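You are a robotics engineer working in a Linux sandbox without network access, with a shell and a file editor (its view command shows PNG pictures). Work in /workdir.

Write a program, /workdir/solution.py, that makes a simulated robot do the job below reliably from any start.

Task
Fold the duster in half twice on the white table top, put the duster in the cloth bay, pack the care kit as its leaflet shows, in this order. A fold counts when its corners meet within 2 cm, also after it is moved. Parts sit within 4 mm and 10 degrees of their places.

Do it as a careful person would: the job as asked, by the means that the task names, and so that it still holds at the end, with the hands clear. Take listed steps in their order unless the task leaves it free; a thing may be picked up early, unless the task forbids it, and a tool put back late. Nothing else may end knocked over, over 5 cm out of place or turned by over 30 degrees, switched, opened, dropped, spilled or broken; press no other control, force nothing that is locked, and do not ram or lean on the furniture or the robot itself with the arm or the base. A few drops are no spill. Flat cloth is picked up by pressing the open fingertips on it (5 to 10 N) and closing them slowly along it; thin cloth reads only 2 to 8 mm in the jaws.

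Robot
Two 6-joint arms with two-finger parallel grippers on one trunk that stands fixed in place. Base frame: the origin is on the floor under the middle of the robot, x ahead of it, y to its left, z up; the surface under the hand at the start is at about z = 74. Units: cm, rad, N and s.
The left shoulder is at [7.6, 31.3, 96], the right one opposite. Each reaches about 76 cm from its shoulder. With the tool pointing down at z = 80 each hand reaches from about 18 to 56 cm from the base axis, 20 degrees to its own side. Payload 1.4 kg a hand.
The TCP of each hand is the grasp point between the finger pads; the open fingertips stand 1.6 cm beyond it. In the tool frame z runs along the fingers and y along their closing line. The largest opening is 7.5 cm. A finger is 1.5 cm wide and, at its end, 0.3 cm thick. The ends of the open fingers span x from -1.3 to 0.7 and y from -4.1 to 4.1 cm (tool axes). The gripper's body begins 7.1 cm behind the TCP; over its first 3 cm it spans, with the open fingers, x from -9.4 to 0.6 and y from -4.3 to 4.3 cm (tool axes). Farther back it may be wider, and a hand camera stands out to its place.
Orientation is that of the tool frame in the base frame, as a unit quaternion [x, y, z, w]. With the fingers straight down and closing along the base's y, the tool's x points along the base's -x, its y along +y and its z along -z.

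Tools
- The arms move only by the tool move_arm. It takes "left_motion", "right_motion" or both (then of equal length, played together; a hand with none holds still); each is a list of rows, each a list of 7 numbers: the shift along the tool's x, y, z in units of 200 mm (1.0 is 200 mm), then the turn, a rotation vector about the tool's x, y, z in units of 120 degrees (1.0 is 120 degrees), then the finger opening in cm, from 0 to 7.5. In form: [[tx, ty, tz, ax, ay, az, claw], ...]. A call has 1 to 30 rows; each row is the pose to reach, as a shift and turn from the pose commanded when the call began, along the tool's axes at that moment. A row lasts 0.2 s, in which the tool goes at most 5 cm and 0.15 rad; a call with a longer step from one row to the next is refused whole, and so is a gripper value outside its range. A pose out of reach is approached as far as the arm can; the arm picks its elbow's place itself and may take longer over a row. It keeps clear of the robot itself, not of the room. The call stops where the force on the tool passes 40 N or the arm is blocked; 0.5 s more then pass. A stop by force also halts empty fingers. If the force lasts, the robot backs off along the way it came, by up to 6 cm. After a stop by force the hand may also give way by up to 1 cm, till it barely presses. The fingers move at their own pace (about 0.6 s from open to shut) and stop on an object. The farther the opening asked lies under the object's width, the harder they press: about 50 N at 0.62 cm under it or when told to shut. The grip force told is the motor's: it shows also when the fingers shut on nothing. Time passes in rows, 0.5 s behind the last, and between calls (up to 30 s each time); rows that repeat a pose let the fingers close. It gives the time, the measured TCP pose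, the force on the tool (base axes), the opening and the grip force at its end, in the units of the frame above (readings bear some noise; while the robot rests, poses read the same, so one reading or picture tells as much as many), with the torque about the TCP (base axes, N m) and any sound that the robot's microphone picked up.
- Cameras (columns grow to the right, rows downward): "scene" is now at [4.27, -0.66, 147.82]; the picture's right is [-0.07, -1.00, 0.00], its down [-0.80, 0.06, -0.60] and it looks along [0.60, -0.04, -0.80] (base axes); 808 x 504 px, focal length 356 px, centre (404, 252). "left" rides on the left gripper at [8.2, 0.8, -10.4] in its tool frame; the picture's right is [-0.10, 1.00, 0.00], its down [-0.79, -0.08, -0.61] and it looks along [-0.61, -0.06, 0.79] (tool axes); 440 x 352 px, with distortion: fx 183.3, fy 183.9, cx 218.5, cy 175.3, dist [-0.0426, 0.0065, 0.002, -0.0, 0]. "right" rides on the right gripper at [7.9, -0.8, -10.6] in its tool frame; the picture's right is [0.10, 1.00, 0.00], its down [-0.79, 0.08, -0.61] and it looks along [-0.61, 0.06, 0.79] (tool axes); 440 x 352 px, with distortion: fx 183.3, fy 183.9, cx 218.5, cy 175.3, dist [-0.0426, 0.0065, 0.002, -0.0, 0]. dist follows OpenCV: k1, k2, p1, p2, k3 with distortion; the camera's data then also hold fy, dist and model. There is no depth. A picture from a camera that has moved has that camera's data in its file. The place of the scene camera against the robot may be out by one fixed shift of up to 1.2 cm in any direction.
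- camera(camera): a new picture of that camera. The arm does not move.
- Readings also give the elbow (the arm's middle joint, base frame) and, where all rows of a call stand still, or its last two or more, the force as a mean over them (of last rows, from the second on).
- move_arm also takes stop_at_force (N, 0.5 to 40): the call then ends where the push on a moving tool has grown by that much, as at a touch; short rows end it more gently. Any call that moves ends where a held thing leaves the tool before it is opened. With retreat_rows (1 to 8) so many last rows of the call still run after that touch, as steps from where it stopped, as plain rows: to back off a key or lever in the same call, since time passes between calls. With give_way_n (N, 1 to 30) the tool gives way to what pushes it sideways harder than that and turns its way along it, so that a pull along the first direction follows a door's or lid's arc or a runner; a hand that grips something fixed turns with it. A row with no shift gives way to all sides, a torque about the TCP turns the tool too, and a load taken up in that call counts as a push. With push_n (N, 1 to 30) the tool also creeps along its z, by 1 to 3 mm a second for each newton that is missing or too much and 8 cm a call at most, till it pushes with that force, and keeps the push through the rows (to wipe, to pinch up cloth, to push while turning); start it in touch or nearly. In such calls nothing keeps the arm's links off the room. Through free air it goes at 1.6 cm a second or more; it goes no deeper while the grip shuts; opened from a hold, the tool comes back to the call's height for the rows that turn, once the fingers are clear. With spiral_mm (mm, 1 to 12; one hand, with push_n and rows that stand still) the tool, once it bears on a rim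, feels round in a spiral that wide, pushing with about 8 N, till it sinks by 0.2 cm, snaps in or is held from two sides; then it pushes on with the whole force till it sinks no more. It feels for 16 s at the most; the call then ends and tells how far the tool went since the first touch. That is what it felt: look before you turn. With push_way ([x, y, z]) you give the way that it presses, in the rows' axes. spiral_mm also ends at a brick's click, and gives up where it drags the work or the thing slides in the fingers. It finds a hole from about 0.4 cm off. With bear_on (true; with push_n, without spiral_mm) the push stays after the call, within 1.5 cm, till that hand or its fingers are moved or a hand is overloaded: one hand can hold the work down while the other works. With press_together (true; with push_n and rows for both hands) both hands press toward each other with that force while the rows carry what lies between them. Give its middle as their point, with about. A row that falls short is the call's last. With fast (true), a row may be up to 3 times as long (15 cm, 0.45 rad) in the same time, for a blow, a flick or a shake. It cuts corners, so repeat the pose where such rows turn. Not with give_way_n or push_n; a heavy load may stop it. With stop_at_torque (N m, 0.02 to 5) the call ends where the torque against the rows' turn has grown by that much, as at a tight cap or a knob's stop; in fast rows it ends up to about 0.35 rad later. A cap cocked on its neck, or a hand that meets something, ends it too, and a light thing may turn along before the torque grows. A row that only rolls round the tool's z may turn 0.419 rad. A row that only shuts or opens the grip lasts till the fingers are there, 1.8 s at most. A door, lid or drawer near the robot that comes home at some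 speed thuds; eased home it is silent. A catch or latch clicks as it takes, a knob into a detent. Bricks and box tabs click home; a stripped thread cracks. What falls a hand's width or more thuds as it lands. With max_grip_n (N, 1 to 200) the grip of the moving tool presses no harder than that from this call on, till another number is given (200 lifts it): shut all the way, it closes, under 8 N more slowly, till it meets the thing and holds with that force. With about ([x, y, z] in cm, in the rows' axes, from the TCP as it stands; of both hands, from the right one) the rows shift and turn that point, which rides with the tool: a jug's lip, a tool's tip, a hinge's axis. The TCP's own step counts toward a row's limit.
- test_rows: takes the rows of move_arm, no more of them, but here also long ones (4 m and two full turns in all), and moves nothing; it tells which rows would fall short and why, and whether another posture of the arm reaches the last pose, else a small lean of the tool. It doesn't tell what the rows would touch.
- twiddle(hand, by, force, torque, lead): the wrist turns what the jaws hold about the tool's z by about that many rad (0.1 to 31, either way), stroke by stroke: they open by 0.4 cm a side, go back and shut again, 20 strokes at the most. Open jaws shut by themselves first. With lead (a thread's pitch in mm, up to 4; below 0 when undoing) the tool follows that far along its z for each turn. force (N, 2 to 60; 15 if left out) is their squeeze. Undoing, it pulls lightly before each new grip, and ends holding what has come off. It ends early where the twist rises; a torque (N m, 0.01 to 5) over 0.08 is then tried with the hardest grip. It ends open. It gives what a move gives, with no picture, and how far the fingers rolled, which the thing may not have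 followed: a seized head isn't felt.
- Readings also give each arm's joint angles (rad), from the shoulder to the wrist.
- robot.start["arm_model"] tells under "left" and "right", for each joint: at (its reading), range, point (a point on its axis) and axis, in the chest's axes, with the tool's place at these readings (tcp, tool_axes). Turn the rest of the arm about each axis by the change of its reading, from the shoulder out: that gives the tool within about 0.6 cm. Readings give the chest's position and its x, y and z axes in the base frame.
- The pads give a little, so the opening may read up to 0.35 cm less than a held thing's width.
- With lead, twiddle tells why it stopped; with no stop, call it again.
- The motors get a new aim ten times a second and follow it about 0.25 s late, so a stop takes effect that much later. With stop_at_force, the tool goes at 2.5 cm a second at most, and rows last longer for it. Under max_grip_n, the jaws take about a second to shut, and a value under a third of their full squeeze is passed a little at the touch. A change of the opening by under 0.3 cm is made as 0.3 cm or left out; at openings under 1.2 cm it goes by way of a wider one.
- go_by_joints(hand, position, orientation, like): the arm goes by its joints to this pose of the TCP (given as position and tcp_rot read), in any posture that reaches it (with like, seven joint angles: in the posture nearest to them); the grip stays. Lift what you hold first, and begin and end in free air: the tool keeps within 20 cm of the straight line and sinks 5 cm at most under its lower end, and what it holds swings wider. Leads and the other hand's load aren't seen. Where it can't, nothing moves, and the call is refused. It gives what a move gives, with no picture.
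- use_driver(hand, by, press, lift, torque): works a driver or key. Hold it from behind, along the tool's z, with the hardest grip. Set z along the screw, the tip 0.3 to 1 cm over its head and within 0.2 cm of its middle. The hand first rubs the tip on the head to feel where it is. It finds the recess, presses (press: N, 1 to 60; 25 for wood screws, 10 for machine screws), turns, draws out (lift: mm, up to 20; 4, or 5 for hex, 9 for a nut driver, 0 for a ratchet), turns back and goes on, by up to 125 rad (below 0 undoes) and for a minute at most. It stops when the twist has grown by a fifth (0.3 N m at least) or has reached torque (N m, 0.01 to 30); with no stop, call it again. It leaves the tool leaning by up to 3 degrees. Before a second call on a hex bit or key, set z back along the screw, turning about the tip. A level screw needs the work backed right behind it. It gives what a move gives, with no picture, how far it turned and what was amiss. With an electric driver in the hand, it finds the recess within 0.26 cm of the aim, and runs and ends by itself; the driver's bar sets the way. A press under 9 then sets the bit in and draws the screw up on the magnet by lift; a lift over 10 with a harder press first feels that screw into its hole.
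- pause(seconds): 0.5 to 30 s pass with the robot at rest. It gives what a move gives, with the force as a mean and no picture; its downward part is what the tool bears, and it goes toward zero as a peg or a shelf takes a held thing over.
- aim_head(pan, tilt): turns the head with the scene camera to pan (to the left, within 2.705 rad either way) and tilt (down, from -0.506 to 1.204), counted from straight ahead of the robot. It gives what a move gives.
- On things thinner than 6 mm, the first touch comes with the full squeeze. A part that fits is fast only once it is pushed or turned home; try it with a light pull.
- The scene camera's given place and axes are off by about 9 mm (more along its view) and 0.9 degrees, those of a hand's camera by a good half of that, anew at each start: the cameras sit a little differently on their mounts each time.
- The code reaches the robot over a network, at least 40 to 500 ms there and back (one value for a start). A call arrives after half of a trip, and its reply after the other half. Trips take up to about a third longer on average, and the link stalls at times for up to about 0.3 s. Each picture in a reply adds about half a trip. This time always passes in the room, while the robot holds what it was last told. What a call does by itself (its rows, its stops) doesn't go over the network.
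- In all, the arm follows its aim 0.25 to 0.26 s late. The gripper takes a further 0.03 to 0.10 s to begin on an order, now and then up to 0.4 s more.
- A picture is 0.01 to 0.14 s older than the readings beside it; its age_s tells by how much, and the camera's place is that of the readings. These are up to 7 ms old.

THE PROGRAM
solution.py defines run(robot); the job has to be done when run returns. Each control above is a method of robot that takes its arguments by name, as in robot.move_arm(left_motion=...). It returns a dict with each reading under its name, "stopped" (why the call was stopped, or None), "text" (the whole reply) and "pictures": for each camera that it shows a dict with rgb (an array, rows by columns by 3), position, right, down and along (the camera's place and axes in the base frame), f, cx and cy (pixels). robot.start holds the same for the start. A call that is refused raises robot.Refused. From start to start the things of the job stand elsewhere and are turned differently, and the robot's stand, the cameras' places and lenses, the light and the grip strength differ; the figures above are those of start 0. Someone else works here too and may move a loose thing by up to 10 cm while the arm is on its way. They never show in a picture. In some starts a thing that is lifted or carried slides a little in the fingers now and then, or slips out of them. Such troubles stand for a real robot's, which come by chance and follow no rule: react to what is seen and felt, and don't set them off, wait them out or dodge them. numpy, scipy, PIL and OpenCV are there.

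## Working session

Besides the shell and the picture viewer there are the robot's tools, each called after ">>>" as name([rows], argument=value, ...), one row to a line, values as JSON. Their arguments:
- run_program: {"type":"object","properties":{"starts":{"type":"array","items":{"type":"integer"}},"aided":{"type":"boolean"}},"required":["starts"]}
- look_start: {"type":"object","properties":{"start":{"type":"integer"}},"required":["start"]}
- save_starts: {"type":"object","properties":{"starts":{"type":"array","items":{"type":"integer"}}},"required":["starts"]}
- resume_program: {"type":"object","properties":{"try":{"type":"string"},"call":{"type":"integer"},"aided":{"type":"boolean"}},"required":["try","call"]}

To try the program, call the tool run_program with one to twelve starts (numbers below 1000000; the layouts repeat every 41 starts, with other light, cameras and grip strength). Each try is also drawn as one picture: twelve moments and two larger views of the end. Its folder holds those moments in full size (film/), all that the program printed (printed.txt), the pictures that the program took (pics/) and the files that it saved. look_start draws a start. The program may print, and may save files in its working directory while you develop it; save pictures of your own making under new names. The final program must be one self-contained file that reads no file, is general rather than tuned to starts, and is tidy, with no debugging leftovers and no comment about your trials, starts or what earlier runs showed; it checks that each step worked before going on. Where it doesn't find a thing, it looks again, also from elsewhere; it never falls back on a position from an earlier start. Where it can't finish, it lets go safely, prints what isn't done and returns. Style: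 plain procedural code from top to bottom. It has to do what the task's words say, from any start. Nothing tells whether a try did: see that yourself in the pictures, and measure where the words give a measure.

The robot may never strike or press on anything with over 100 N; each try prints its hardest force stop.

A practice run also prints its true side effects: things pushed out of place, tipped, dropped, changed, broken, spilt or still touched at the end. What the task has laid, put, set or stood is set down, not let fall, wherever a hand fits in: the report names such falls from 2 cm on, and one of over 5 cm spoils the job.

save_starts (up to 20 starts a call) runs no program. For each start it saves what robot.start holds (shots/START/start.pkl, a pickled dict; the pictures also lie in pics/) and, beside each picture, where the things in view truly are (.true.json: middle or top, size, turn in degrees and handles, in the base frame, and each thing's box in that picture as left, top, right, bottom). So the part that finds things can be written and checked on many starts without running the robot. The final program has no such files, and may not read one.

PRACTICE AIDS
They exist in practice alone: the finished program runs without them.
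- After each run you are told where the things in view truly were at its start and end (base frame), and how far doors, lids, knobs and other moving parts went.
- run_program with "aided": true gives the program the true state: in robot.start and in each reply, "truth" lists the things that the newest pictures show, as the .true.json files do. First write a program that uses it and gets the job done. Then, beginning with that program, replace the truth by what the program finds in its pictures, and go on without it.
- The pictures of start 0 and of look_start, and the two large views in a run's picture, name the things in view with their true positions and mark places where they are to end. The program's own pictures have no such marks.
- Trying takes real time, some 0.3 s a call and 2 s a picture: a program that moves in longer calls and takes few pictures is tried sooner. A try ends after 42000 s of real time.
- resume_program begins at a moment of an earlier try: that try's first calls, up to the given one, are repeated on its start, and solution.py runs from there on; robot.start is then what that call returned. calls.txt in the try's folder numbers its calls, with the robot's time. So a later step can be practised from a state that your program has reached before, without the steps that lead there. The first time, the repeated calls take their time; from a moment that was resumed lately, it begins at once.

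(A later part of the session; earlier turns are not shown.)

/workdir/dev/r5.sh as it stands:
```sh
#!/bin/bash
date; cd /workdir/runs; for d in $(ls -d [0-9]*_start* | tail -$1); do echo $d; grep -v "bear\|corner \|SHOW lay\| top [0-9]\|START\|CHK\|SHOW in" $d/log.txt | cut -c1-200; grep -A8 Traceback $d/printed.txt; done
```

```bash
cd /workdir/dev; cat e_cloth.py | sed -n 520,1000p; cat f_run.py; cat l2.py
```

```text
                      for spot, height in stations]}

    carry_cloth({hand: [raised(S["aim"][hand], 8.0)] for hand in SIDE})
    carry_cloth(ways([(start + 8 * way + [2, 0], HANGS + 6), (start, HANGS + 6)]))
    stations = ((0, HANGS + 1.5), (2, HANGS - 1), (HANGS + 1, 3.5), (HANGS + 4, 0.8))
    carry_cloth(ways([(start + way * gone, height) for gone, height in stations]))
    let_go(*SIDE, wide=5.0)
    S["trailing"] = start


def by_corner(outline, corner, way):
    """Takes a square corner and the straight edge that leaves it this way round."""
    leg = leg_of(outline, corner, way, 0, 26)
    near, far = sorted(SIDE, key=lambda hand: SIDE[hand] * (leg[81] - corner["tip"])[1])
    at_corner = edge_hold(near, corner, way, 0.3, openness(outline) < 0.6)
    for k in (81, 89, 73, 95) if at_corner else ():
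        spot = leg[k] + 3.0 * way * left_of(unit(leg[k + 8] - leg[k - 8]))
        holds = {near: at_corner, far: hold_at(far, spot, bearing(far, spot) + np.array([0, 0.5, -0.5, 1, -1]), 0.0)}
        if fit_together(holds):
            top("turn", pts=[hold["spot"] for hold in holds.values()], outline=outline); print("TURN", near, way)  # DEV
            turn_out(near, far, holds, way != SIDE[near])
            return True
    return False


def end_hold(hand, end, other):
    """The plan for pinching a point that sticks out, facing the other hand's point."""
    along = other - end["tip"]
    inward = unit(end["inward"] + 0.3 * unit(along))
    return hold_at(hand, end["tip"] + OFF_TIP * inward, [angle_of(inward + weight * unit(along)) for weight in (0.5, 2, 9)],
                   pitch_for(norm(along) - 4))


def by_ends(outline, left, right):
    """Takes two points that stick out and lays the duster out between them."""
    holds = {"left": end_hold("left", left, right["tip"]), "right": end_hold("right", right, left["tip"])}
    if not fit_together(holds):
        return False
    top("ends", pts=[hold["spot"] for hold in holds.values()], outline=outline); print("ENDS")  # DEV
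    take_up(holds)
    lay_out(max(norm(between_hands()) - 1, 15.0))
    let_go(*SIDE)
    return True


def by_point(outline, edge, inward):
    """One hand takes the top layer near the border and draws the duster across the zone. The other one takes the
    corner that trails, and both lay it out."""
    for hand in sorted(SIDE, key=lambda hand: norm(edge - BASE[hand][:2]) + 15 * SIDE[hand] * inward[1]):
        hold = hold_at(hand, edge + 4.2 * inward, angle_of(inward) + np.array([0, 0.5, -0.5, math.pi, 1, -1]), 0.1, 4.6)
        if hold:
            break
    else:
        return False
    top("trail", pts=[hold["spot"]], outline=outline); print("TRAIL")  # DEV
    take_up({hand: hold})
    carry_cloth({hand: trailing_way(hand)}, 3.5)
    other, held = other_hand(hand), tip_of(hand)[:2]
    tail = max(corners_of(see_cloth("tail")), key=lambda end: norm(end["tip"] - held), default=None)
    hold = tail and norm(tail["tip"] - held) > 18 and end_hold(other, tail, held)
    if hold and gap(hand) < 0.45:
        take_up({other: hold})
        lay_out(max(norm(between_hands()) - 1, 15.0))
        let_go(*SIDE)
    else:
        let_go(hand)
        S["trailing"] = tail["tip"] if tail else S["zone"]
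    return True


def near_corners(outline):
    """The corners that face the robot if the duster lies nearly square, whether they show or not; else None."""
    middle, angle, length, width = rectangle_of(outline)
    ahead = heading(wrap(angle, math.pi / 2))
    across = np.ptp(outline @ left_of(ahead))
    if openness(outline) < 0.7 or area_of(outline) < 0.85 * length * width or abs(across - CLOTH) > 1.5:
        return None
    corners = end_corners(middle + ahead * (((outline - middle) @ ahead).min() + 0.3), -ahead, across - 0.6)
    return {hand: dict(corner, ear=math.sqrt(2) * np.linalg.norm(outline - corner["tip"], axis=1).min())
            for hand, corner in corners.items()}


def ways_to_spread(outline):
    """What the duster might be taken by: (merit, the step, its arguments)."""
    corners, middle, is_open, found = corners_of(outline), outline.mean(0), openness(outline) > 0.33, []
    for first in corners:
        from_tail, flaw = norm(first["tip"] - S["trailing"]), min(first["flaw"], 1.5)
        found.append((8 + 25 * (not is_open) + 0.5 * norm(first["tip"] - middle) - 0.2 * from_tail - 2 * flaw, by_point,
                      (first["tip"], unit(first["inward"] + unit(middle - first["tip"])))))
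        for way in (1, -1):
            rough = line_of(leg_of(outline, first, way, 1, 21))[2]
            if flaw < 1 and rough < 0.55 and is_open:
                found.append((39 - 8 * flaw - 0.3 * from_tail - 10 * rough, by_corner, (first, way)))
        for second in corners:
            between, along = first["tip"] - second["tip"], (second["index"] - first["index"]) % len(outline) * SPACING
            length, flaws = norm(between), (flaw, min(second["flaw"], 1.5))
            if unit(between)[1] > 0.5 and length > 17:
                merit = min(length, 28) - 4 * sum(flaws) - 0.3 * (first["tip"] + second["tip"] - 2 * middle)[0]
                found.append((merit - 10 * (along > length + 8 and openness(outline) > 0.6), by_ends, (first, second)))
                if max(flaws) < 1.1 and 24.5 < length < CLOTH + 1.4 and 21 < along < length + 1.5 and openness(outline) > 0.45:
                    merit = 65 if length > CLOTH - 1.2 else 40
                    found.append((merit - sum(flaws), by_edge, ({"left": first, "right": second},)))
    if near_corners(outline):
        found.append((52, by_edge, (near_corners(outline),)))
    for k in range(0, len(outline), 16):
        found.append((0.0, by_point, (outline[k - 4], left_of(unit(outline[k] - outline[k - 8])))))
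    return found


def spread_more(outline, chance):
    """Makes the most promising step towards a duster that hangs by one hem; chance varies the choice."""
    def rank(way):
        return chance * S["dice"].normal() - way[0] + 15 * (way[1] is not by_corner and way[1].__name__ == S["last step"])

    for _, step, arguments in sorted(ways_to_spread(outline), key=rank):
        if step(outline, *arguments):
            S["last step"] = step.__name__
            return
    raise Failed("the duster lies out of reach")


# ---------------------------------------------------------------- folding

# How far short of the far end, and how high, the hands pass as they lay half of the duster down and turn back over it.
FOLDING = [(1, HANGS - 0.9), (5, 23), (10.5, 20), (15, 17.3), (18.3, 14.5), (16, 11), (13, 9.2), (9.5, 6.3, 0.3 * TRAIL)]


def end_corners(end, outward, width):
    """By hand, the corners of an end of this width as they should be."""
    along = left_of(outward) * np.sign(outward[0])
    return {hand: {"tip": end + side * width / 2 * along, "inward": unit(-outward - side * along), "legs": 7.0}
            for hand, side in SIDE.items()}


def open_along(way, steps, hands=tuple(SIDE)):
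    """Lets go of what was laid down going this way. The fingers on that side keep their place while the others open;
    each step gives the opening, and how far the hands have gone on and up."""
    start, frames = {hand: S["aim"][hand] for hand in hands}, []
    for opening, ahead, up in steps:
        frames.append({})
        for hand, (p, R) in start.items():
            tip = placed(TIP, (p, R)) + R[:, 1] * np.sign(R[:2, 1] @ -way) * opening / 2 + at(way * ahead, up)
            frames[-1][hand] = (*holding(hand, tip[:2], tip[2] - S["felt table"][hand], R), opening)
    play(frames)


def slip_off(way, reach=5.0):
    """The fingers open a little as they go on, so that the hem unrolls between them and slides out."""
    steps = [(0.7, 0.6, 0)] + [(1.5, ahead, 0) for ahead in np.arange(1.4, reach, 0.67)]
    open_along(way, steps + [(3.0, reach + 0.3, 1.0), (4.5, reach + 0.3, 3.5)])


def lay_on(far, span):
    """Lays the hem that the hands hold on the far corners, a little short of the end that the second fold will turn
    over. Gives these corners as last seen."""
    ahead = -left_of(unit(far["left"]["tip"] - far["right"]["tip"]))
    for stations in ([(HELD + 3.0, 3.1, TRAIL)] * 2, [(HELD + 0.8, 1.6, TRAIL)] + [(HELD, 1.1, TRAIL)] * 2):
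        ends = {hand: corner["tip"] + (S["aim"][hand][0] - S["pose"][hand][0])[:2] * [0, 1] for hand, corner in far.items()}
        carry_cloth(facing((ends["left"] + ends["right"]) / 2 - [0, 0.3], ahead, span, stations), 1.2)
        if len(stations) == 2:
            far = {hand: corner_in(look(hand), dict(corner, legs=4.75), 1.5, CLOTH_Z + 0.2) or corner for hand, corner in far.items()}
    for hand in SIDE: keep(look(hand), "down"); print("DOWN", hand, "tip-far", (tip_of(hand)[:2] - far[hand]["tip"]) @ np.array([ahead, left_of(ahead)]).T, tr() and [(np.array(c) + at(gauge(), 0) - tip_of(hand)).round(1).tolist() for c in tr()[0] if norm(c - tip_of(hand)) < 7])  # DEV
    slip_off(ahead)
    return far, ahead


def pat(corners):
    """A pinch leaves a corner curled. The shut fingertips brush these corners outwards and hold them flat."""
    def poses(inside, height):
        return {hand: holding(hand, corner["tip"] + inside * corner["inward"], levels[hand] + height, tool(-0.5 * SIDE[hand]))
                for hand, corner in corners.items()}

    def run_through(stations, step):
        play(rows_through([{hand: (*pose, 0.0) for hand, pose in poses(*station).items()} for station in stations], step))

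    levels = {hand: level_at(corner["tip"]) for hand, corner in corners.items()}
    S["grip"].update({hand: 0.0 for hand in corners})
    travel({hand: [pose] for hand, pose in poses(5.5, 4.0).items()})
    run_through([(5.5, 1.2)] + [(5.5, -0.4)] * 3, 1.0)
    levels = {hand: tip_of(hand)[2] - S["felt table"][hand] for hand in corners}
    print("   pat levels", levels, [S["last"][hand + "_ft_force"] for hand in corners])  # DEV
    run_through([(5.5, 0.9), (5.5, 0.7), (0.8, 0.6)], 0.7)
    patted("swept", corners)  # DEV
    run_through([(0.8, 1.5), (2.5, 4.0)], 1.5)
    corners = {hand: corner_in(look(hand), corner, 3.0, CLOTH_Z + level_at(corner["tip"])) or corner for hand, corner in corners.items()}
    run_through([(1.3, 2.5)] + [(0.8, -0.6)] * 15, 1.0)
    patted("held", corners)  # DEV
    run_through([(0.8, 1.0), (1.5, 4.0)], 1.5)
    patted("free", corners)  # DEV


def first_fold(span):
    """With a hem in the hands: hangs the duster, lays its lower half down towards the robot and the hem on its far
    end. Tells whether that end came to lie flat; if not, the hands still hold the duster."""
    end = np.array([max(43.0, S["zone"][0] + 14.5), max(0.5, S["zone"][1])])
    carry_cloth(abreast(hanging_stations(end[0] + 8 - S["zone"][0]), span))
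    carry_cloth(facing(end, heading(0), span, [(-8, HANGS + 2)] + [(-8, HANGS + 0.8)] * 4 + FOLDING), 1.5)
    far = {hand: corner_in(look(hand), corner, 4.0) for hand, corner in end_corners(end, heading(0), CLOTH).items()}
    between = all(far.values()) and far["left"]["tip"] - far["right"]["tip"]
    print("FAR", between, norm(between), tr())  # DEV
    if abs(norm(between) - CLOTH - 0.3) > 1.3 or abs(between[0]) > 1.3 or min(corner["fit"] for corner in far.values()) < 0.72:
        return False
    far, ahead = lay_on(far, span)
    S["folds"] = 1
    for hand in SIDE: keep(look(hand), "laid" + hand)  # DEV
    print("LAID", strip_err(ahead))  # DEV
    pat(far)
    S["askew"] = not layers_meet(far, 1.9, 1.9)
    return True


def unfold(outline):
    """Takes the top layer of a first fold that has gone wrong and lays the duster out again."""
    middle, angle, length, width = rectangle_of(outline)
    ahead = heading(angle + math.pi / 2)
    holds = {hand: corner_hold(hand, corner, -SIDE[hand], pitch_for(length - 5), 2.5, 6.6, -2.0)
             for hand, corner in end_corners(middle + ahead * width / 2, ahead, length).items()}
    print("UNFOLD")  # DEV
    if fit_together(holds):
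        take_up(holds)
        lay_out(norm(between_hands()), HANGS - 2.2)
        smooth_far_hem()


def turn_strip(outline):
    """Presses both hands on the duster that is folded once and turns it till it points ahead, clear of the leaflet."""
    middle, first, _, _ = rectangle_of(outline)
    beside_leaflet = S["table"][1] + 56 - S["table"][0] if S["table"][0] < 54 else -math.inf
    goal, frames = np.array([max(49.0, S["zone"][0] + 17), np.clip(beside_leaflet, -1.5, 8.0)]), []
    for share in [0] * 5 + list(np.linspace(0, 1, 20)) + [1] * 2:
        angle, centre = first - share * (first + 0.08 * np.sign(first)), middle + share * (goal - middle)
        frames.append({hand: holding(hand, centre - side * 9 * heading(angle), 0.5, rot([-0.3 * side * math.cos(angle), 0, 0])
                                     @ tool(angle + 0.455 - 0.925 * side)) for hand, side in SIDE.items()})
    S["grip"].update({hand: 0.0 for hand in SIDE})
    approach({hand: raised(pose, 4.0) for hand, pose in frames[0].items()})
    if play(rows_through([{hand: (*raised(pose, up), 0.0) for hand, pose in frames[0].items()} for up in (1.5, 0.3, 0.3)], 2.0)):
        press([{hand: (p - at(give_of(hand, (p, R)), 0) * min(k / 4, 1), R, 0.0) for hand, (p, R) in frame.items()}
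               for k, frame in enumerate(frames)], 4)
    travel({hand: [(S["aim"][hand][0] + [0, side, 3.0], S["aim"][hand][1])] for hand, side in SIDE.items()}, 2.0)


def at_hem(ahead, trail, pitch):
    return rot(at(left_of(ahead) * trail, 0)) @ tool(angle_of(ahead) - math.pi / 2, pitch)


def at_crease(ahead, trail, yaw):
    return rot(at(left_of(ahead) * trail, 0)) @ rot(at(0.45 * ahead, 0)) @ tool(angle_of(ahead) + yaw)


def take_both_layers(corners, ahead):
    """Takes the near end of the strip. A scoop would leave the lower of the two loose corners lying. So the right hand
    lifts the crease, and the left one slides a finger under both hems beside the corners that still lie."""
    def crease_up(share):
        spot = crease + share ** 2 * (3.0 * ahead + 3.0 * along)
        return holding("right", spot, 8.4 * share, at_crease(ahead, 0.4 * share ** 2, 0.0), ahead)

    def under_hem(depth, height, opening=6.0):
        R = at_hem(ahead, -0.6, 0.6)
        lower_tip = at(corner + depth * ahead - 3.7 * along, TABLE_Z + height) + behind
        return lower_tip + R[:, 1] * np.sign(R[:2, 1] @ ahead) * opening / 2 - R @ TIP, R, float(opening)

    along, corner, behind = left_of(ahead), corners["left"]["tip"], np.zeros(3)
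    hold = corner_hold("right", corners["right"], 1, 0.12, 2.7, 2.6)
    if hold is None:
        raise LostHold
    corner = corner + take_up({"right": hold}, layers=2)["right"]["corner"]["tip"] - corners["right"]["tip"]
    crease, S["grip"]["left"] = tip_of("right")[:2], 6.0
    carry_cloth({"right": [crease_up(share) for share in (0.35, 0.6, 0.8, 1, 1)]}, 1.0)
    outline = see_cloth("tent")
    moved = max(outline[np.linalg.norm(outline - corner, axis=1) < 5], default=corner,
                key=lambda point: point @ (0.38 * along - 0.92 * ahead)) - corner
< truncated lines 272-305 >
... near end, draws the strip into reach, and lays that end on the far one."""
    middle, angle, length, width = rectangle_of(outline)
    ahead = heading(angle)
    corners = end_corners(middle - ahead * length / 2, -ahead, width)
    set_layers(ahead); S["P0"] = corners["left"]["tip"]; print("START", layers(ahead))  # DEV
    take_both_layers(corners, ahead)
    S["askew"], span = True, norm(tip_of("left") - tip_of("right")) + TAUT
    drawn = max(42.0, S["zone"][0] + 14) - corners["left"]["tip"][0]
    far = {"tip": corners["left"]["tip"] + drawn * ahead, "inward": heading(angle - 0.75 * math.pi), "legs": 4.75}
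    carry_cloth(with_strip(far, span, [(drawn - 4, 6.5, -0.2), (13, 12.5, 0), (18.5, 15.8, 0)]), 1.5)
    for reach, stations in ((7.0, [(16, 11.8, 0), (12, 10.2, 0.1), (8.5, 7.6, 0.35)]), (2.5, [(4.7, 4.2, TRAIL)] * 2),
                            (1.5, [(2.4, 2.4, TRAIL)] + [(2.2, 1.4, TRAIL)] * 2)):
        show("lay", ahead)  # DEV
        seen = corner_in(look("left"), far, reach, CLOTH_Z + 0.3)
        far = seen or far
        behind = (S["aim"]["left"][0] - S["pose"]["left"][0])[:2] * [0, 1]
        carry_cloth(with_strip(dict(far, tip=far["tip"] + behind), span, stations), 1.3)
    show("down", ahead)  # DEV
    ahead = heading(angle_of(far["inward"]) + 0.75 * math.pi)
    open_along(ahead, [(0.8, 0.4, 0), (1.6, 1, 0), (2.4, 1.6, 0), (3.2, 2.2, 0.2), (4, 3, 0.6), (4, 3.5, 1.6), (4, 3.8, 3), (4, 3.8, 4)])
    S.update({"folds": 2, "open corner": angle_of(-far["inward"])})
    keep(look("left"), "Lreleased"); print("RELEASED", layers(ahead))  # DEV
    withdraw(["right"])
    S["askew"] = not layers_meet({"left": far}, 2.45, 2.8)


# ---------------------------------------------------------------- putting the duster in the bay

# The way of the fingers that tow the duster over the rim: x and y from the middle of the bay, and the height.
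TOWING = [(-9.2, 14.5, 6), (-7.6, 10.7, 7), (-5.6, 6.9, 6.5), (-1.8, 1.1, 5.2), (1.2, -2.2, 3.4), (5.5, -5.9, 1.6)]


def diagonal_of(outline):
    """The middle of the folded duster, and the way from there to its open corner."""
    middle, angle, length, width = rectangle_of(outline)
    S["open corner"] += wrap(angle + math.pi / 4 - S["open corner"], math.pi / 2)
    out = heading(S["open corner"])
    return middle, out * (width + length) / math.sqrt(8)


def from_bay(x, y):
    return placed(np.array([BAY_X + x, y, 0]), S["caddy"])[:2]


def beside_bay():
    """Where the middle of the folded duster lies before it is towed into the bay."""
    return np.maximum(from_bay(-14, 24.5), [27.0, -math.inf])


def turn_to_bay():
    """How far the folded duster has to turn for the corner where its creases meet to point at the bay."""
    return wrap(angle_of(S["caddy"][1][:, 0]) + 2.21 - S["open corner"])


def is_beside_bay(outline):
    middle, _ = diagonal_of(outline)
    return norm(middle - beside_bay()) < 4.5 and abs(turn_to_bay()) < 0.4


def slide_to_bay(outline):
    """Presses the open fingertips on the folded duster and slides it beside the bay."""
    middle, diagonal = diagonal_of(outline)
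    turn = turn_to_bay()
    poses = [holding("right", middle + share * (beside_bay() - middle), 0.7,
                     tool(bearing("right", (middle + beside_bay()) / 2) + turn * (share - 0.5)))
             for share in list(np.linspace(0, 1, 27)) + [1] * 3]
    S["grip"]["right"] = 7.0
    approach({"right": raised(poses[0], 4.0)})
    if play(rows_through([{"right": (*raised(poses[0], up), 7.0)} for up in (1.5, 0.5, 0.5)], 2.0)):
        bear_evenly({"right": poses[0]}, 4)
        p0, R0 = S["aim"]["right"]
        press([{"right": (p + p0 - poses[0][0], R0 @ poses[0][1].T @ R, 7.0)} for p, R in poses], 4)
        S["open corner"] += turn
    st("right", "slid")  # DEV
    straight("right", *raised(S["aim"]["right"], 5.0), step=1.5)


def stow(outline):
    """Scoops up the corner where both creases meet, which holds all layers alike, and tows the duster into the bay."""
    middle, diagonal = diagonal_of(outline)
    inward, depth = unit(diagonal), 5.0
    hold = hold_at("right", middle - diagonal + inward * (depth - OUTSIDE) / 2,
                   angle_of(inward) - math.pi / 2 + np.array([0, 0.2, -0.2, -0.4]), 0.1, depth + OUTSIDE,
                   {"tip": middle - diagonal, "inward": inward}, inward)
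    if hold is None:
        raise LostHold
    R, turn = take_up({"right": hold}, 8, 4)["right"]["pose"][1], turn_to_bay() + 0.1
    watch("right", "got"); print("GOT", layers(heading(S["open corner"] - math.pi / 4)))  # DEV
    way = [holding("right", tip_of("right")[:2] - 2 * inward, 3.0, R)]
    way += [holding("right", from_bay(x, y), height, rot([0, 0, turn]) @ R) for x, y, height in TOWING]
    carry_cloth({"right": way}, 1.3)
    S.update({"folds": 3, "open corner": S["open corner"] + turn})
    watch("right", "tow"); print("TOW", layers(heading(S["open corner"] - math.pi / 4)))  # DEV
    steps = [(opening, 0.8 * opening, 0) for opening in (0.6, 1.2, 1.8, 2.4, 3, 3)] + [(3, 2.4, up) for up in (1.5, 3, 5, 7)]
    open_along(-heading(S["open corner"]), steps, ["right"])


def corner_views(corners):
    """Close pictures of these corners, from outside and from so low down that the edges of the layers show."""
    poses = {}
    for hand, corner in corners.items():
        spot = corner["tip"] + 6.5 * corner["inward"]
        yaw = bearing(hand, spot) + np.clip(wrap(angle_of(corner["inward"]) - bearing(hand, spot)), -1.7, 1.7)
        poses[hand] = holding(hand, spot, 2.4 + 8 * level_at(spot), tool(yaw, 0.62 - 0.5 * level_at(spot)))
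        S["grip"][hand] = OPEN
    if all(norm(pose[0] - S["aim"][hand][0]) < 12 for hand, pose in poses.items()):
        travel({hand: [raised(pose, 1.5), pose, pose] for hand, pose in poses.items()})
    else:
        approach(poses)
    return {hand: look(hand) for hand in corners}


def edge_marks(light):
    """Where this even picture of a corner shows sharp lines; those along its rows or columns may be faint."""
    detail, marks = cv2.GaussianBlur(light, (0, 0), 1.5) - cv2.GaussianBlur(light, (0, 0), 3.2), 0
    for across, down, least in ((0.1, 0.1, 0.014), (12, 0.1, 0.011), (0.1, 12, 0.011)):
        drawn_out = cv2.GaussianBlur(detail, (0, 0), sigmaX=across, sigmaY=down)
        contrast = cv2.GaussianBlur(np.hypot(drawn_out, 3 * np.hypot(*np.gradient(drawn_out))), (0, 0), 1.5)
        crest = contrast > 0.7 * cv2.dilate(contrast, np.ones((15, 15))) * (across != down)
        marks |= np.uint8(crest & (contrast > max(least, 2.6 * np.median(contrast[100:, 100:]))))
    _, labels, sizes, _ = cv2.connectedComponentsWithStats(marks)
    return marks * (sizes[:, 2:4].max(1) > 24)[labels]


def corner_patch(view, image, corner, z):
    """An even grid round a corner, with its rows and columns along the legs, and what the image shows there."""
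    legs = np.array([heading(angle_of(corner["inward"]) + side * math.pi / 4) for side in (1, -1)])
    spots = corner["tip"] + np.dstack(np.meshgrid(*[np.arange(-2, 8, 0.05)] * 2)) @ legs
    return spots, sample(image, project(view, np.dstack([spots, np.full(spots.shape[:2], z)])))


def top_corner(view, corner, z):
    """The corner of the top layer: the nearest point to the outline's corner that can be reached from well inside
    without crossing an edge."""
    spots, light = corner_patch(view, np.log(np.float32(view["rgb"]) + 10) @ np.float32([0.4, 0.4, 0.2]), corner, z)
    smooth = cv2.erode(1 - edge_marks(light), np.ones((31, 31)), borderValue=0)
    smooth[:45] = smooth[:, :45] = 0
    labels = cv2.connectedComponents(smooth)[1]
    inner = labels[140:, 140:]
    if not inner.any():
        return spots[-1, -1]
    top = cv2.dilate(np.uint8(labels == np.bincount(inner[inner > 0]).argmax()), np.ones((43, 43)))
    return spots[top > 0][np.linalg.norm(spots[top > 0] - corner["tip"], axis=1).argmin()]


def outer_tips(view, corner, z):
    """The tips of the layers that stick out the most on either side of this corner."""
    spots, strength = corner_patch(view, cv2.GaussianBlur(view["tones"][..., :2].sum(2), (0, 0), 0.7), corner, z)
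    cloth = np.uint8(strength >= 0.6 * np.median(strength[50:140, 50:140]) + 0.4 * np.median(strength[:25]))
    labels = cv2.connectedComponents(cv2.morphologyEx(cloth, cv2.MORPH_OPEN, np.ones((11, 11))))[1]
    spots = spots[labels == np.bincount(labels[50:140, 50:140].ravel()).argmax()]
    return [spots[(spots @ heading(angle_of(corner["inward"]) + turn)).argmin()] for turn in (-0.44, 0.44)]


def layers_meet(corners, apart, over=math.inf):
    """Whether at these corners the tips of the layers that show lie less than apart from each other, and the top one
    less than over from where the corner is given."""
    views, meet = corner_views(corners), True
    for hand, corner in corners.items():
        z = CLOTH_Z + 0.2 + level_at(corner["tip"] + 5 * corner["inward"])
        seen = corner_in(views[hand], dict(corner, legs=6.0), 3.0, z)
        tips = seen and [top_corner(views[hand], seen, z), seen["tip"], *outer_tips(views[hand], seen, z)]
        meet &= bool(seen and max(norm(a - b) for a in tips for b in tips) < apart and norm(tips[0] - corner["tip"]) < over)
        checked(hand, views[hand], corners, seen, tips)  # DEV
    meet = oracle(meet)  # DEV
    return meet


def open_corner(outline):
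    middle, diagonal = diagonal_of(outline)
    return {"tip": middle + diagonal, "inward": -unit(diagonal)}


def is_strip(outline):
    _, _, length, width = rectangle_of(outline)
    print("is_strip", width, length, area_of(outline) / (width * length))  # DEV
    return 13.9 < width < 15.7 and 28 < length < 31.5 and area_of(outline) > 0.9 * width * length


# ---------------------------------------------------------------- the job

CLOTH_STEPS = 120


def start_again(outline):
    """Forgets the folds that have gone wrong, and notes a place where the duster has a free corner."""
    middle, angle, length, width = rectangle_of(outline)
    print("REJECTED", S["folds"], dists())  # DEV
    if S["folds"] == 1:
        S["trailing"] = middle + left_of(heading(angle)) * width / 2 - heading(angle) * length / 2
    else:
        S["trailing"] = open_corner(outline)["tip"]
    was_strip = S["folds"] == 1 and abs(angle) > 1.1 and length > 27 and width < 18
    S.update(folds=0, chance=0.0)
    if was_strip:
        unfold(outline)


def work_on_duster(outline, losses, apart):
    """Makes the next step with the duster as it lies. Tells whether it lies folded in the bay, with its corners less
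    than apart from each other."""
    folds, (middle, angle, _, _) = S["folds"] * (losses < 4 and not S["askew"]), rectangle_of(outline)
    if folds == 3 and is_in_bay(outline) and is_square(outline) and layers_meet({"right": open_corner(outline)}, apart):
        return True
    if folds == 2 and is_square(outline):
        locate_caddy()
        (stow if is_beside_bay(outline) else slide_to_bay)(outline)
    elif folds == 1 and is_strip(outline):
        (turn_strip if abs(angle) > 0.2 or middle[0] < 47 else second_fold)(outline)
    elif S["folds"]:
        start_again(outline)
    else:
        S["chance"] = min(S["chance"] + 0.5, 5.0)
        spread_more(outline, S["chance"] + 4 * losses)
    return False


def fold_and_stow():
    """Works on the duster, looking at it before each step, till it lies folded in the bay. While there are
    steps enough to begin anew, its corners have to meet with a margin."""
    S.update({"folds": 0, "askew": False, "chance": 0.0, "last step": "", "trailing": S["zone"]})
    losses = 0
    for steps_left in range(CLOTH_STEPS, 0, -1):
        try:
            withdraw()
            outline = see_cloth("loop")
            note_duster(outline)
            each_round(outline)  # DEV
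            if work_on_duster(outline, losses, 1.75 if steps_left > 30 else 2.0):
                S["duster"] = None
                return
            losses = 0
        except LostHold:
            lost()  # DEV
            lay_aside()
            losses += 1
    raise Failed("the duster does not lie folded in the cloth bay")


def get_ready():
    """Finds everything and makes room for the work."""
    survey_things(calibrate())
    S["caddy's first y"] = S["caddy"][0][1]
    choose_zone()
    park(*SIDE)
    note_duster(see_cloth())
    bring_pockets_in_reach()
    read_labels()
    park(*SIDE)


def put_caddy_back():
    slide_caddy_sideways(S["caddy's first y"])


def free_hands():
    """After a step that could not be finished: lowers what a hand still holds till it rests, lets go and withdraws."""
    note(S["robot"].pause(seconds=0.5))
    resync(*SIDE)
    for hand in SIDE:
        if is_loaded(hand):
            lower_load(hand)
    park(*SIDE)


def attempt(what, step, *arguments):
    """Makes a step of the job. If it fails, frees the hands and says so. Tells whether it is done."""
    try:
        step(*arguments)
        return True
    except (Failed, S["robot"].Refused) as reason:
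        print(f"Not done: {what} ({reason}).")
        free_hands()
        return False


def run(robot):
    begin(robot)
    if not attempt("the whole job", get_ready):
        return
    attempt("making room for the duster", clear_zone)
    attempt("folding the duster and putting it in the cloth bay", fold_and_stow)
    for name in 2 * list(PARTS):
        if name not in S["packed"]:
            attempt(f"packing the part '{name}'", pack, name)
    attempt("putting the caddy back", put_caddy_back)
    park(*SIDE)
    print("In the cloth bay:", "the folded duster." if S["duster"] is None else "nothing.", "Packed:", ", ".join(S["packed"]))

def lost():
    import traceback, sys
    print('LOST', gap('left'), gap('right'), [f.name for f in traceback.extract_tb(sys.exc_info()[2])][1:])

def each_round(outline):
    pickle.dump((outline, tr(), gauge()), open('o%03d.pkl' % _N[0], 'wb'))
    _, angle, _, _ = rectangle_of(outline)
    if S['last']['time'] > S.setdefault('limit', S['last']['time'] + LIMIT) + 300 * (S['folds'] > 0 and not S['askew']): raise Failed('time')
    if S['folds'] == 1 and abs(angle) <= 0.2: print('TURNED', strip_err(heading(angle + math.pi / 2))); mark('turned%d' % _N[0])
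    if S['folds'] == 2: mark('packet%d' % _N[0]); print('PACKET')
    if S['folds'] == 3: mark('bay%d' % _N[0]); q = in_caddy_frame(outline) - [BAY_X, 0]; print('INBAY', is_in_bay(outline), q.min(0), q.max(0))

def checked(hand, view, corners, seen, tips):
    S['far'] = corners
    if S['folds'] == 1: S.pop('layers', None)
    sample_view(view, 'chk%d%s' % (S['folds'], hand), heading(S.get('open corner', 0) - math.pi / 4))
    print('MEASURE', S['folds'], hand, seen and '%.1f %.1f' % (max(norm(a - b) for a in tips for b in tips), norm(tips[0] - corners[hand]['tip'])))

def oracle(meet):
    if S['folds'] == 1: print('FOLDED', strip_err(heading(0)), meet)
    print('VERDICT', S['folds'], meet, dists())
    return meet

LIMIT = 2700
```

```bash
cd /workdir/dev; ./r5.sh 1; ls ../runs/206_start70 | head -60
```

```text
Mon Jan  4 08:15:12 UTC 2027
206_start70
 511.9 EAR before right tip [4.75 0.2  5.38] [-2.6, -1.8, 0.3] [[2.3, 0.7, 1.1]]
 515.7 level 74.84 right p [53.2  -5.12 76.34] aim [53.2  -5.12 76.34] F [-0.1, -1.1, 0.3] T [-0.02, 0.04, 0.01] gap 0.0 34.2 None
 519.9 EAR swept right tip [0.86 0.12 0.88] [-1.6, -1.2, 0.0] [[-1.2, 1.4, 1.2]]
 521.5 EAR free0_0 right tip [1.56 0.43 3.38] [1.2, 1.0, -0.5] [[-1.3, 1.3, 1.1]]
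 527.2 EAR swept right tip [0.87 0.05 0.85] [-3.0, -1.2, -0.1] [[-2.2, 1.0, 1.9]]
 529.5 EAR pressed right tip [ 0.74 -0.2   0.73] [-4.9, -1.7, 5.3] [[-2.1, 0.9, 2.0]]
 531.1 EAR free4_0 right tip [1.41 0.75 2.72] [1.9, 0.0, -1.2] [[-2.3, 1.0, 2.1]]
 536.8 EAR swept right tip [ 0.64 -0.08  0.78] [-5.6, -2.7, 2.2] [[-2.3, 0.8, 2.3]]
 539.1 EAR pressed right tip [ 0.61 -0.17  0.77] [-1.9, -0.4, 5.9] [[-2.3, 0.8, 2.3]]
 555.0 EAR held right tip [ 0.6  -0.18  0.77] [-1.3, -0.2, 4.7] [[-2.3, 0.8, 2.3]]
 556.5 EAR free4_15 right tip [1.14 0.56 2.71] [1.6, 0.9, -0.6] [[-2.3, 0.8, 2.3]]
 562.3 EAR swept right tip [0.77 0.05 0.81] [-2.9, -1.0, 1.5] [[-2.1, 0.4, 2.5]]
 564.7 EAR pressed right tip [ 0.15 -0.88  0.59] [-6.5, -2.5, 12.0] [[-2.8, 0.1, 2.5]]
 566.5 EAR free15_0 right tip [1.04 0.37 0.88] [3.1, 1.4, 1.3] [[-2.9, 0.3, 2.5]]
 578.4 EAR later right tip [4.98 1.   0.8 ] [2.5, 0.8, 1.6] [[-3.0, 1.3, 1.7]]
 590.4 EAR before left tip [5.68 0.5  5.11] [-0.8, 1.4, 1.3] []
 594.2 level 74.36 left p [52.66 14.47 75.94] aim [52.66 14.47 75.94] F [-1.6, 0.9, 3.5] T [-0.03, 0.0, -0.03] gap 0.0 38.5 None
 598.5 EAR swept left tip [1.07 0.14 0.54] [1.9, -0.3, 0.1] []
 600.9 EAR pressed left tip [0.9  0.18 0.41] [-3.0, -0.1, 4.9] []
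 602.6 EAR free4_0 left tip [ 1.07 -0.44  2.48] [5.1, -1.6, -1.0] []
 608.5 EAR swept left tip [1.07 0.1  0.41] [-4.6, -0.2, 3.8] []
 610.9 EAR pressed left tip [0.52 0.12 0.24] [-1.7, -0.2, 12.0] []
 612.5 EAR free15_0 left tip [0.9  0.15 0.49] [2.3, -0.8, 2.3] []
 618.3 EAR swept left tip [ 3.46 -0.2   0.22] [-6.0, -3.0, 9.7] []
 620.7 EAR pressed left tip [ 3.45 -0.18  0.29] [-4.7, -4.5, 7.7] []
 646.5 EAR held left tip [ 3.24 -0.2   0.35] [-2.6, -2.7, 5.6] []
 648.5 EAR free4_25 left tip [-1.78 -0.37  2.9 ] [0.1, -0.3, 0.6] []
 660.2 EAR later left tip [ 2.43 -0.52  2.37] [1.0, 0.1, -0.6] []
calls.txt
film
film.png
log.txt
pics
printed.txt
s001_Tloop.png
s002_right_corner.png
s003_before.png
s004_swept.png
s005_free0_0.png
s006_swept.png
s007_free4_0.png
s008_swept.png
s009_free4_15.png
s010_swept.png
s011_free15_0.png
s012_left_corner.png
s013_before.png
s014_swept.png
s015_free4_0.png
s016_swept.png
s017_free15_0.png
s018_swept.png
s019_free4_25.png
s020_Tloop.png
solution.py
```

```bash
cd /workdir/dev; cat e_cloth.py | sed -n 788,826p; tail -22 e_cloth.py; cat sel.py
```

```text
    outline = see_cloth("tent")
    moved = max(outline[np.linalg.norm(outline - corner, axis=1) < 5], default=corner,
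                key=lambda point: point @ (0.38 * along - 0.92 * ahead)) - corner
    corner = corner + along * (moved @ along) + ahead * np.clip(moved @ ahead - 0.55, -2.0, 0.6)
    print("TENT", (corner - corners["left"]["tip"]) @ np.array([ahead, along]).T, tr() and sorted([((np.array(c[:2]) + gauge() - corner) @ np.array([ahead, along]).T).round(1).tolist() for c in tr()[0]], key=norm)[:2])  # DEV
    p, R, _ = under_hem(-1.5, 4.0)
    approach({"left": (p + at(5 * along, 0), R)})
    play(rows_through([{"left": under_hem(-1.5, height)} for height in (3.5, 2.0, 2.0, 2.0)], 1.0))
    behind = np.clip(S["aim"]["left"][0] - S["pose"]["left"][0], -1.5, 1.5)
    print("behind", behind); show("ready", ahead)  # DEV
    play(rows_through([{"left": under_hem(depth, 1.1)} for depth in (-0.7, 1.6, 1.6)], 0.8))
    show("in", ahead)  # DEV
    for height in (1.1, 1.6):
        if play([{"left": under_hem(1.6, height, opening)} for opening in (*np.arange(gap("left"), 0.6, -0.4), 0, 0, 0)]):
            break
    show("shut", ahead)  # DEV
    if not all(map(has_cloth, SIDE)) or gap("left") > 0.3:
        play(rows_through([{"left": under_hem(-3, 4.0, 3.0)}], 0.5))
        travel({"right": [crease_up(share) for share in (0.8, 0.6, 0.4, 0.15)]}, 1.0)
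        raise LostHold


def with_strip(corner, span, stations):
    """The ways of the hands that hold the strip's end, through stations: how far short of this far left corner, how
    high, and how much the fingers trail. The twist of the crease in the right hand takes up some cloth."""
    ahead = heading(angle_of(corner["inward"]) + 0.75 * math.pi)
    twist = max(-1.1, -1.2 - angle_of(ahead))
    left = corner["tip"] - 4.2 * left_of(ahead)
    right = left - span * left_of(ahead)
    return {"left": [holding("left", left - short * ahead, height, at_hem(ahead, trail, 0.3), ahead)
                     for short, height, trail in stations],
            "right": [holding("right", right - short * ahead, 0.85 * height, at_crease(ahead, max(trail, 0.4), twist), ahead)
                      for short, height, trail in stations]}


def second_fold(outline):
    """Folds the strip into a square: takes its near end, draws the strip into reach, and lays that end on the far one."""
    middle, angle, length, width = rectangle_of(outline)
    ahead = heading(angle)
def in_zone(spots, extra=0.0):
    x, y = (spots - S["zone"]).T
    return (x < 40 + extra) & (y < 26 + extra)


def note_duster(outline):
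    (x, y), sizes, angle = cv2.minAreaRect(np.float32(outline))
    S["duster"] = ((np.array([x, y, TABLE_Z]), rot([0, 0, math.radians(angle)])), np.append(sizes, 4.4) / 2, False)


def clear_zone():
    """Stands the parts that are in the duster's way farther to the left."""
    for _ in range(16):
        check_parts()
        extra = {name: 5.0 if name == "bottle" else PARTS[name]["size"][0] / 2 - 1 for name in S["parts"]}
        names = [name for name, pose in S["parts"].items() if in_zone(pose[0][:2], extra[name])]
        names.sort(key=lambda name: (name != "bottle", norm(S["parts"][name][0][:2] - BASE["left"][:2])))
        if not any(shift_part("left", name, S["zone"] + [8, 40], lambda spots: ~in_zone(spots, extra[name] + 1.5))
                   for name in names):
            print("zone left with", names)  # DEV
            break
        park("left")
"""sel.py regex size run_dir...: montage of the debug pictures whose names match; one row per run."""
import sys,glob,cv2,numpy as np,os,re
rx,H=re.compile(sys.argv[1]),int(sys.argv[2]); rows=[]
for a in sys.argv[3:]:
    d,*r=a.split(':'); lo,hi=map(int,r) if r else (0,999)
    for dd in sorted(glob.glob('/workdir/runs/'+d)):
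        cur=[]
        for f in sorted(glob.glob(dd+'/s[0-9]*.png')):
            b=os.path.basename(f)
            if not (lo<=int(b[1:4])<=hi and rx.search(b)): continue
            im=cv2.imread(f)
            if im.shape[:2]==(352,440) and not os.environ.get('FULL'): im=im[70:330,80:360]
            im=cv2.resize(im,(im.shape[1]*H//im.shape[0],H),interpolation=cv2.INTER_AREA)
            cv2.putText(im,('' if cur else dd.split('start')[-1]+': ')+b[1:-4].lstrip('0'),(2,12),0,0.42,(0,0,255),1)
            if cur and sum(c.shape[1] for c in cur)+im.shape[1]>int(os.environ.get('W',2000)): rows.append(np.hstack(cur)); cur=[]
            cur.append(im)
        if cur: rows.append(np.hstack(cur))
W=max(r.shape[1] for r in rows)
cv2.imwrite('/tmp/m.png',np.vstack([np.pad(r,((0,0),(0,W-r.shape[1]),(0,0))) for r in rows]))
```

```bash
cd /workdir/dev; W=1900 python3 sel.py '.' 300 '206*'
```

```text
(no output)
```

View /tmp/m.png

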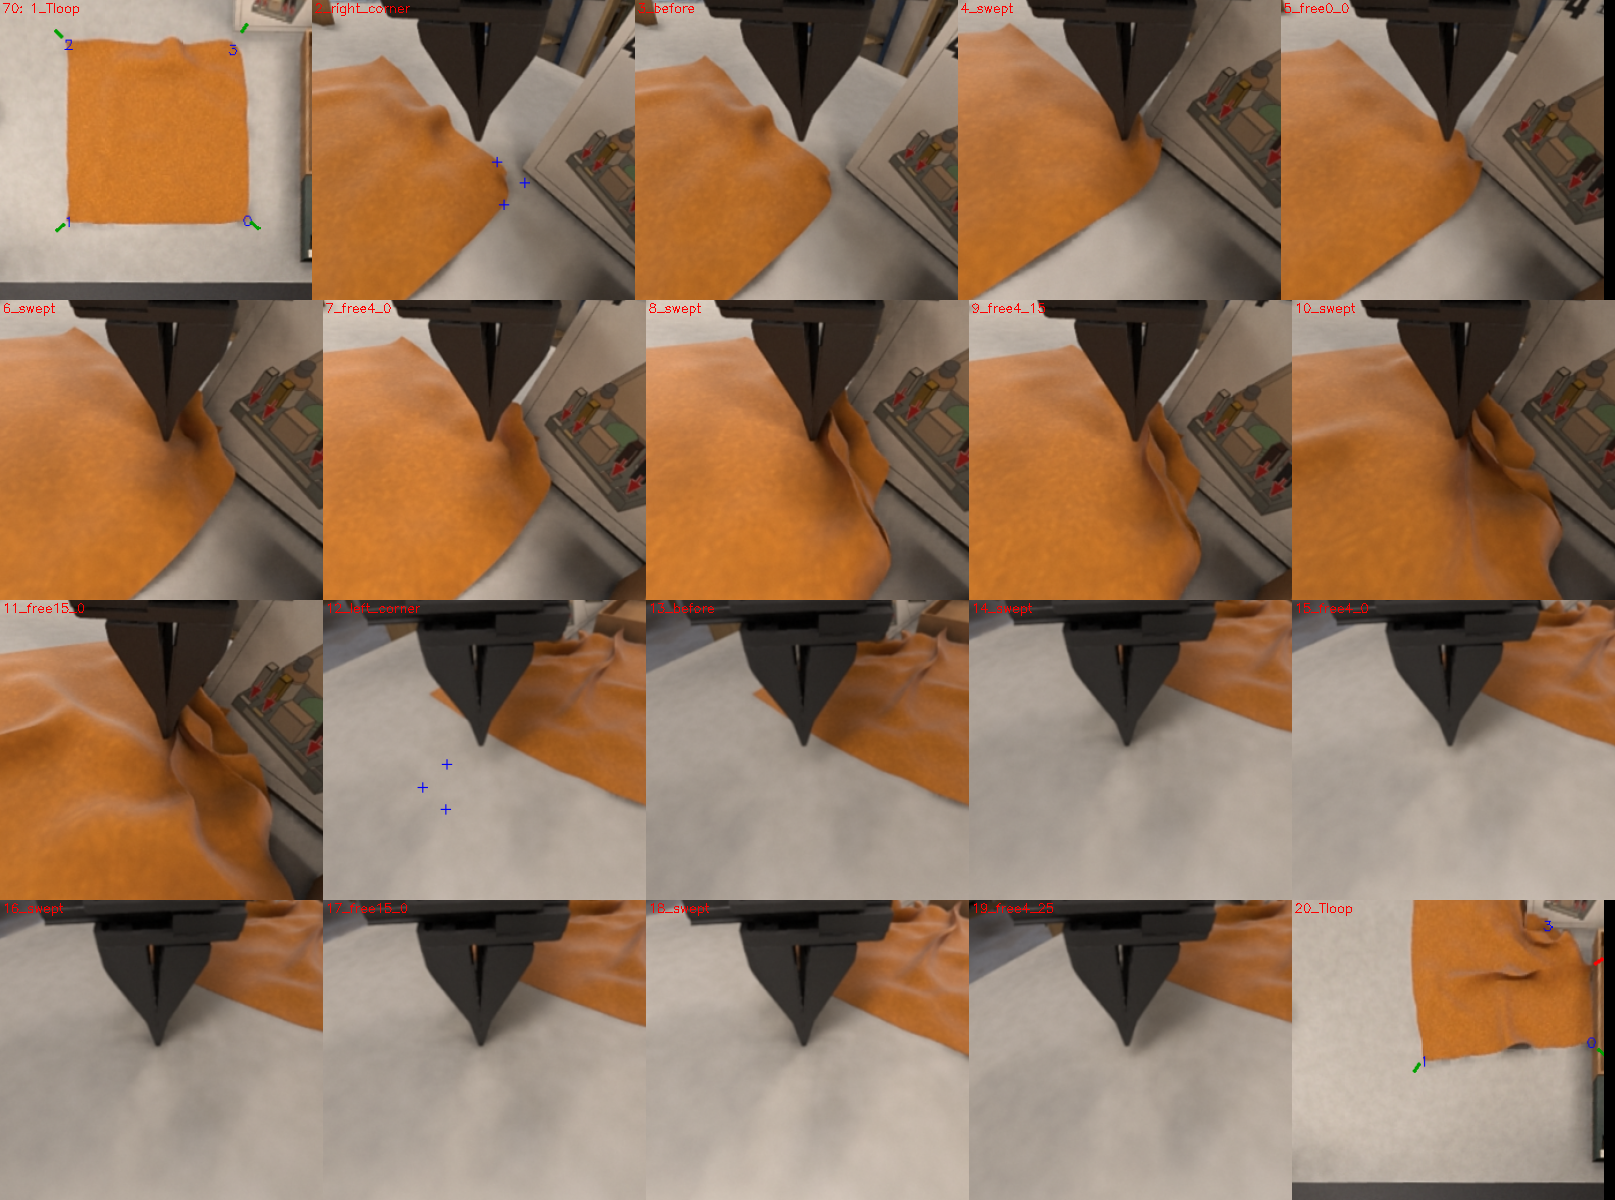

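```bash
cd /workdir/dev; grep -n "def play" -A45 a_core.py; grep -n "def resync" -A14 a_core.py
```

```text
204:def play(frames, **options):
205-    """Runs rows given as {hand: (position, axes, opening)}; tells whether all of them ran in full."""
206-    frames = rows_through(frames, 14.0 if options.get("fast") else 4.6)
207-    for first in range(0, len(frames), 30):
208-        chunk = frames[first:first + 30]
209-        motions, sent = {}, {}
210-        for hand in chunk[0]:
211-            motions[hand + "_motion"] = []
212-            for p, R, opening in (frame[hand] for frame in chunk):
213-                sent[hand] = pose_for(hand, motor_joints(hand, p, R))
214-                motions[hand + "_motion"].append(row_of(chain(inverse(S["sent"][hand]), sent[hand]), opening))
215-        reply = note(S["robot"].move_arm(**motions, **options))
216-        whole = not reply["stopped"] and "hand out of reach" not in reply["text"]
217-        for hand, (p, R, opening) in chunk[-1].items():
218-            S["grip"][hand], S["sent"][hand], S["aim"][hand] = opening, sent[hand], (p, R)
219-            if not whole or "push_n" in options or norm(p - S["pose"][hand][0]) > 6:
220-                resync(hand)
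221-        if not whole:
222-            print("   PLAY", reply["stopped"], [l for l in reply["text"].split("\n") if "out of reach" in l])  # DEV
223-            return False
224-    return True
225-
226-
227-def rows_through(frames, step=4.6):
228-    """Fills in rows between frames so that no hand passes the limits of a row."""
229-    last = {hand: S["aim"][hand] for hand in frames[0]}
230-    rows = []
231-    for frame in frames:
232-        turns = {hand: rotvec(last[hand][1].T @ frame[hand][1]) for hand in frame}
233-        count = max(1, *(math.ceil(max(norm(frame[hand][0] - last[hand][0]) / step, norm(turns[hand]) / 0.135))
234-                         for hand in frame))
235-        for share in np.arange(1, count + 1) / count:
236-            rows.append({hand: (last[hand][0] + (p - last[hand][0]) * share,
237-                                last[hand][1] @ rot(turns[hand] * share), opening)
238-                         for hand, (p, _, opening) in frame.items()})
239-        last = {hand: frame[hand][:2] for hand in frame}
240-    return rows
241-
242-
243-def reachable_pose(hand, p, angles):
244-    """The pose with these wrist angles, the fingers leaning outwards as much as the reach needs."""
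245-    for lean in np.arange(0, 1.5, 0.015):
246-        R = wrist_pose(hand, p, angles - [lean, 0, 0])
247-        if margin(hand, p, R, slice(1, 4)) > 0.04:
248-            return R
249-    return wrist_pose(hand, p, angles)
186:def resync(*hands):
187-    """Takes the pose that a hand has reached as the one commanded."""
188-    for hand in hands:
189-        S["sent"][hand], S["aim"][hand] = S["read"][hand], S["pose"][hand]
190-
191-
192-def other_hand(hand):
193-    return "left" if hand == "right" else "right"
194-
195-
196-def gap(hand):
197-    return S["last"][hand + "_finger_gap"]
198-
199-
200-def row_of(step, opening):
```

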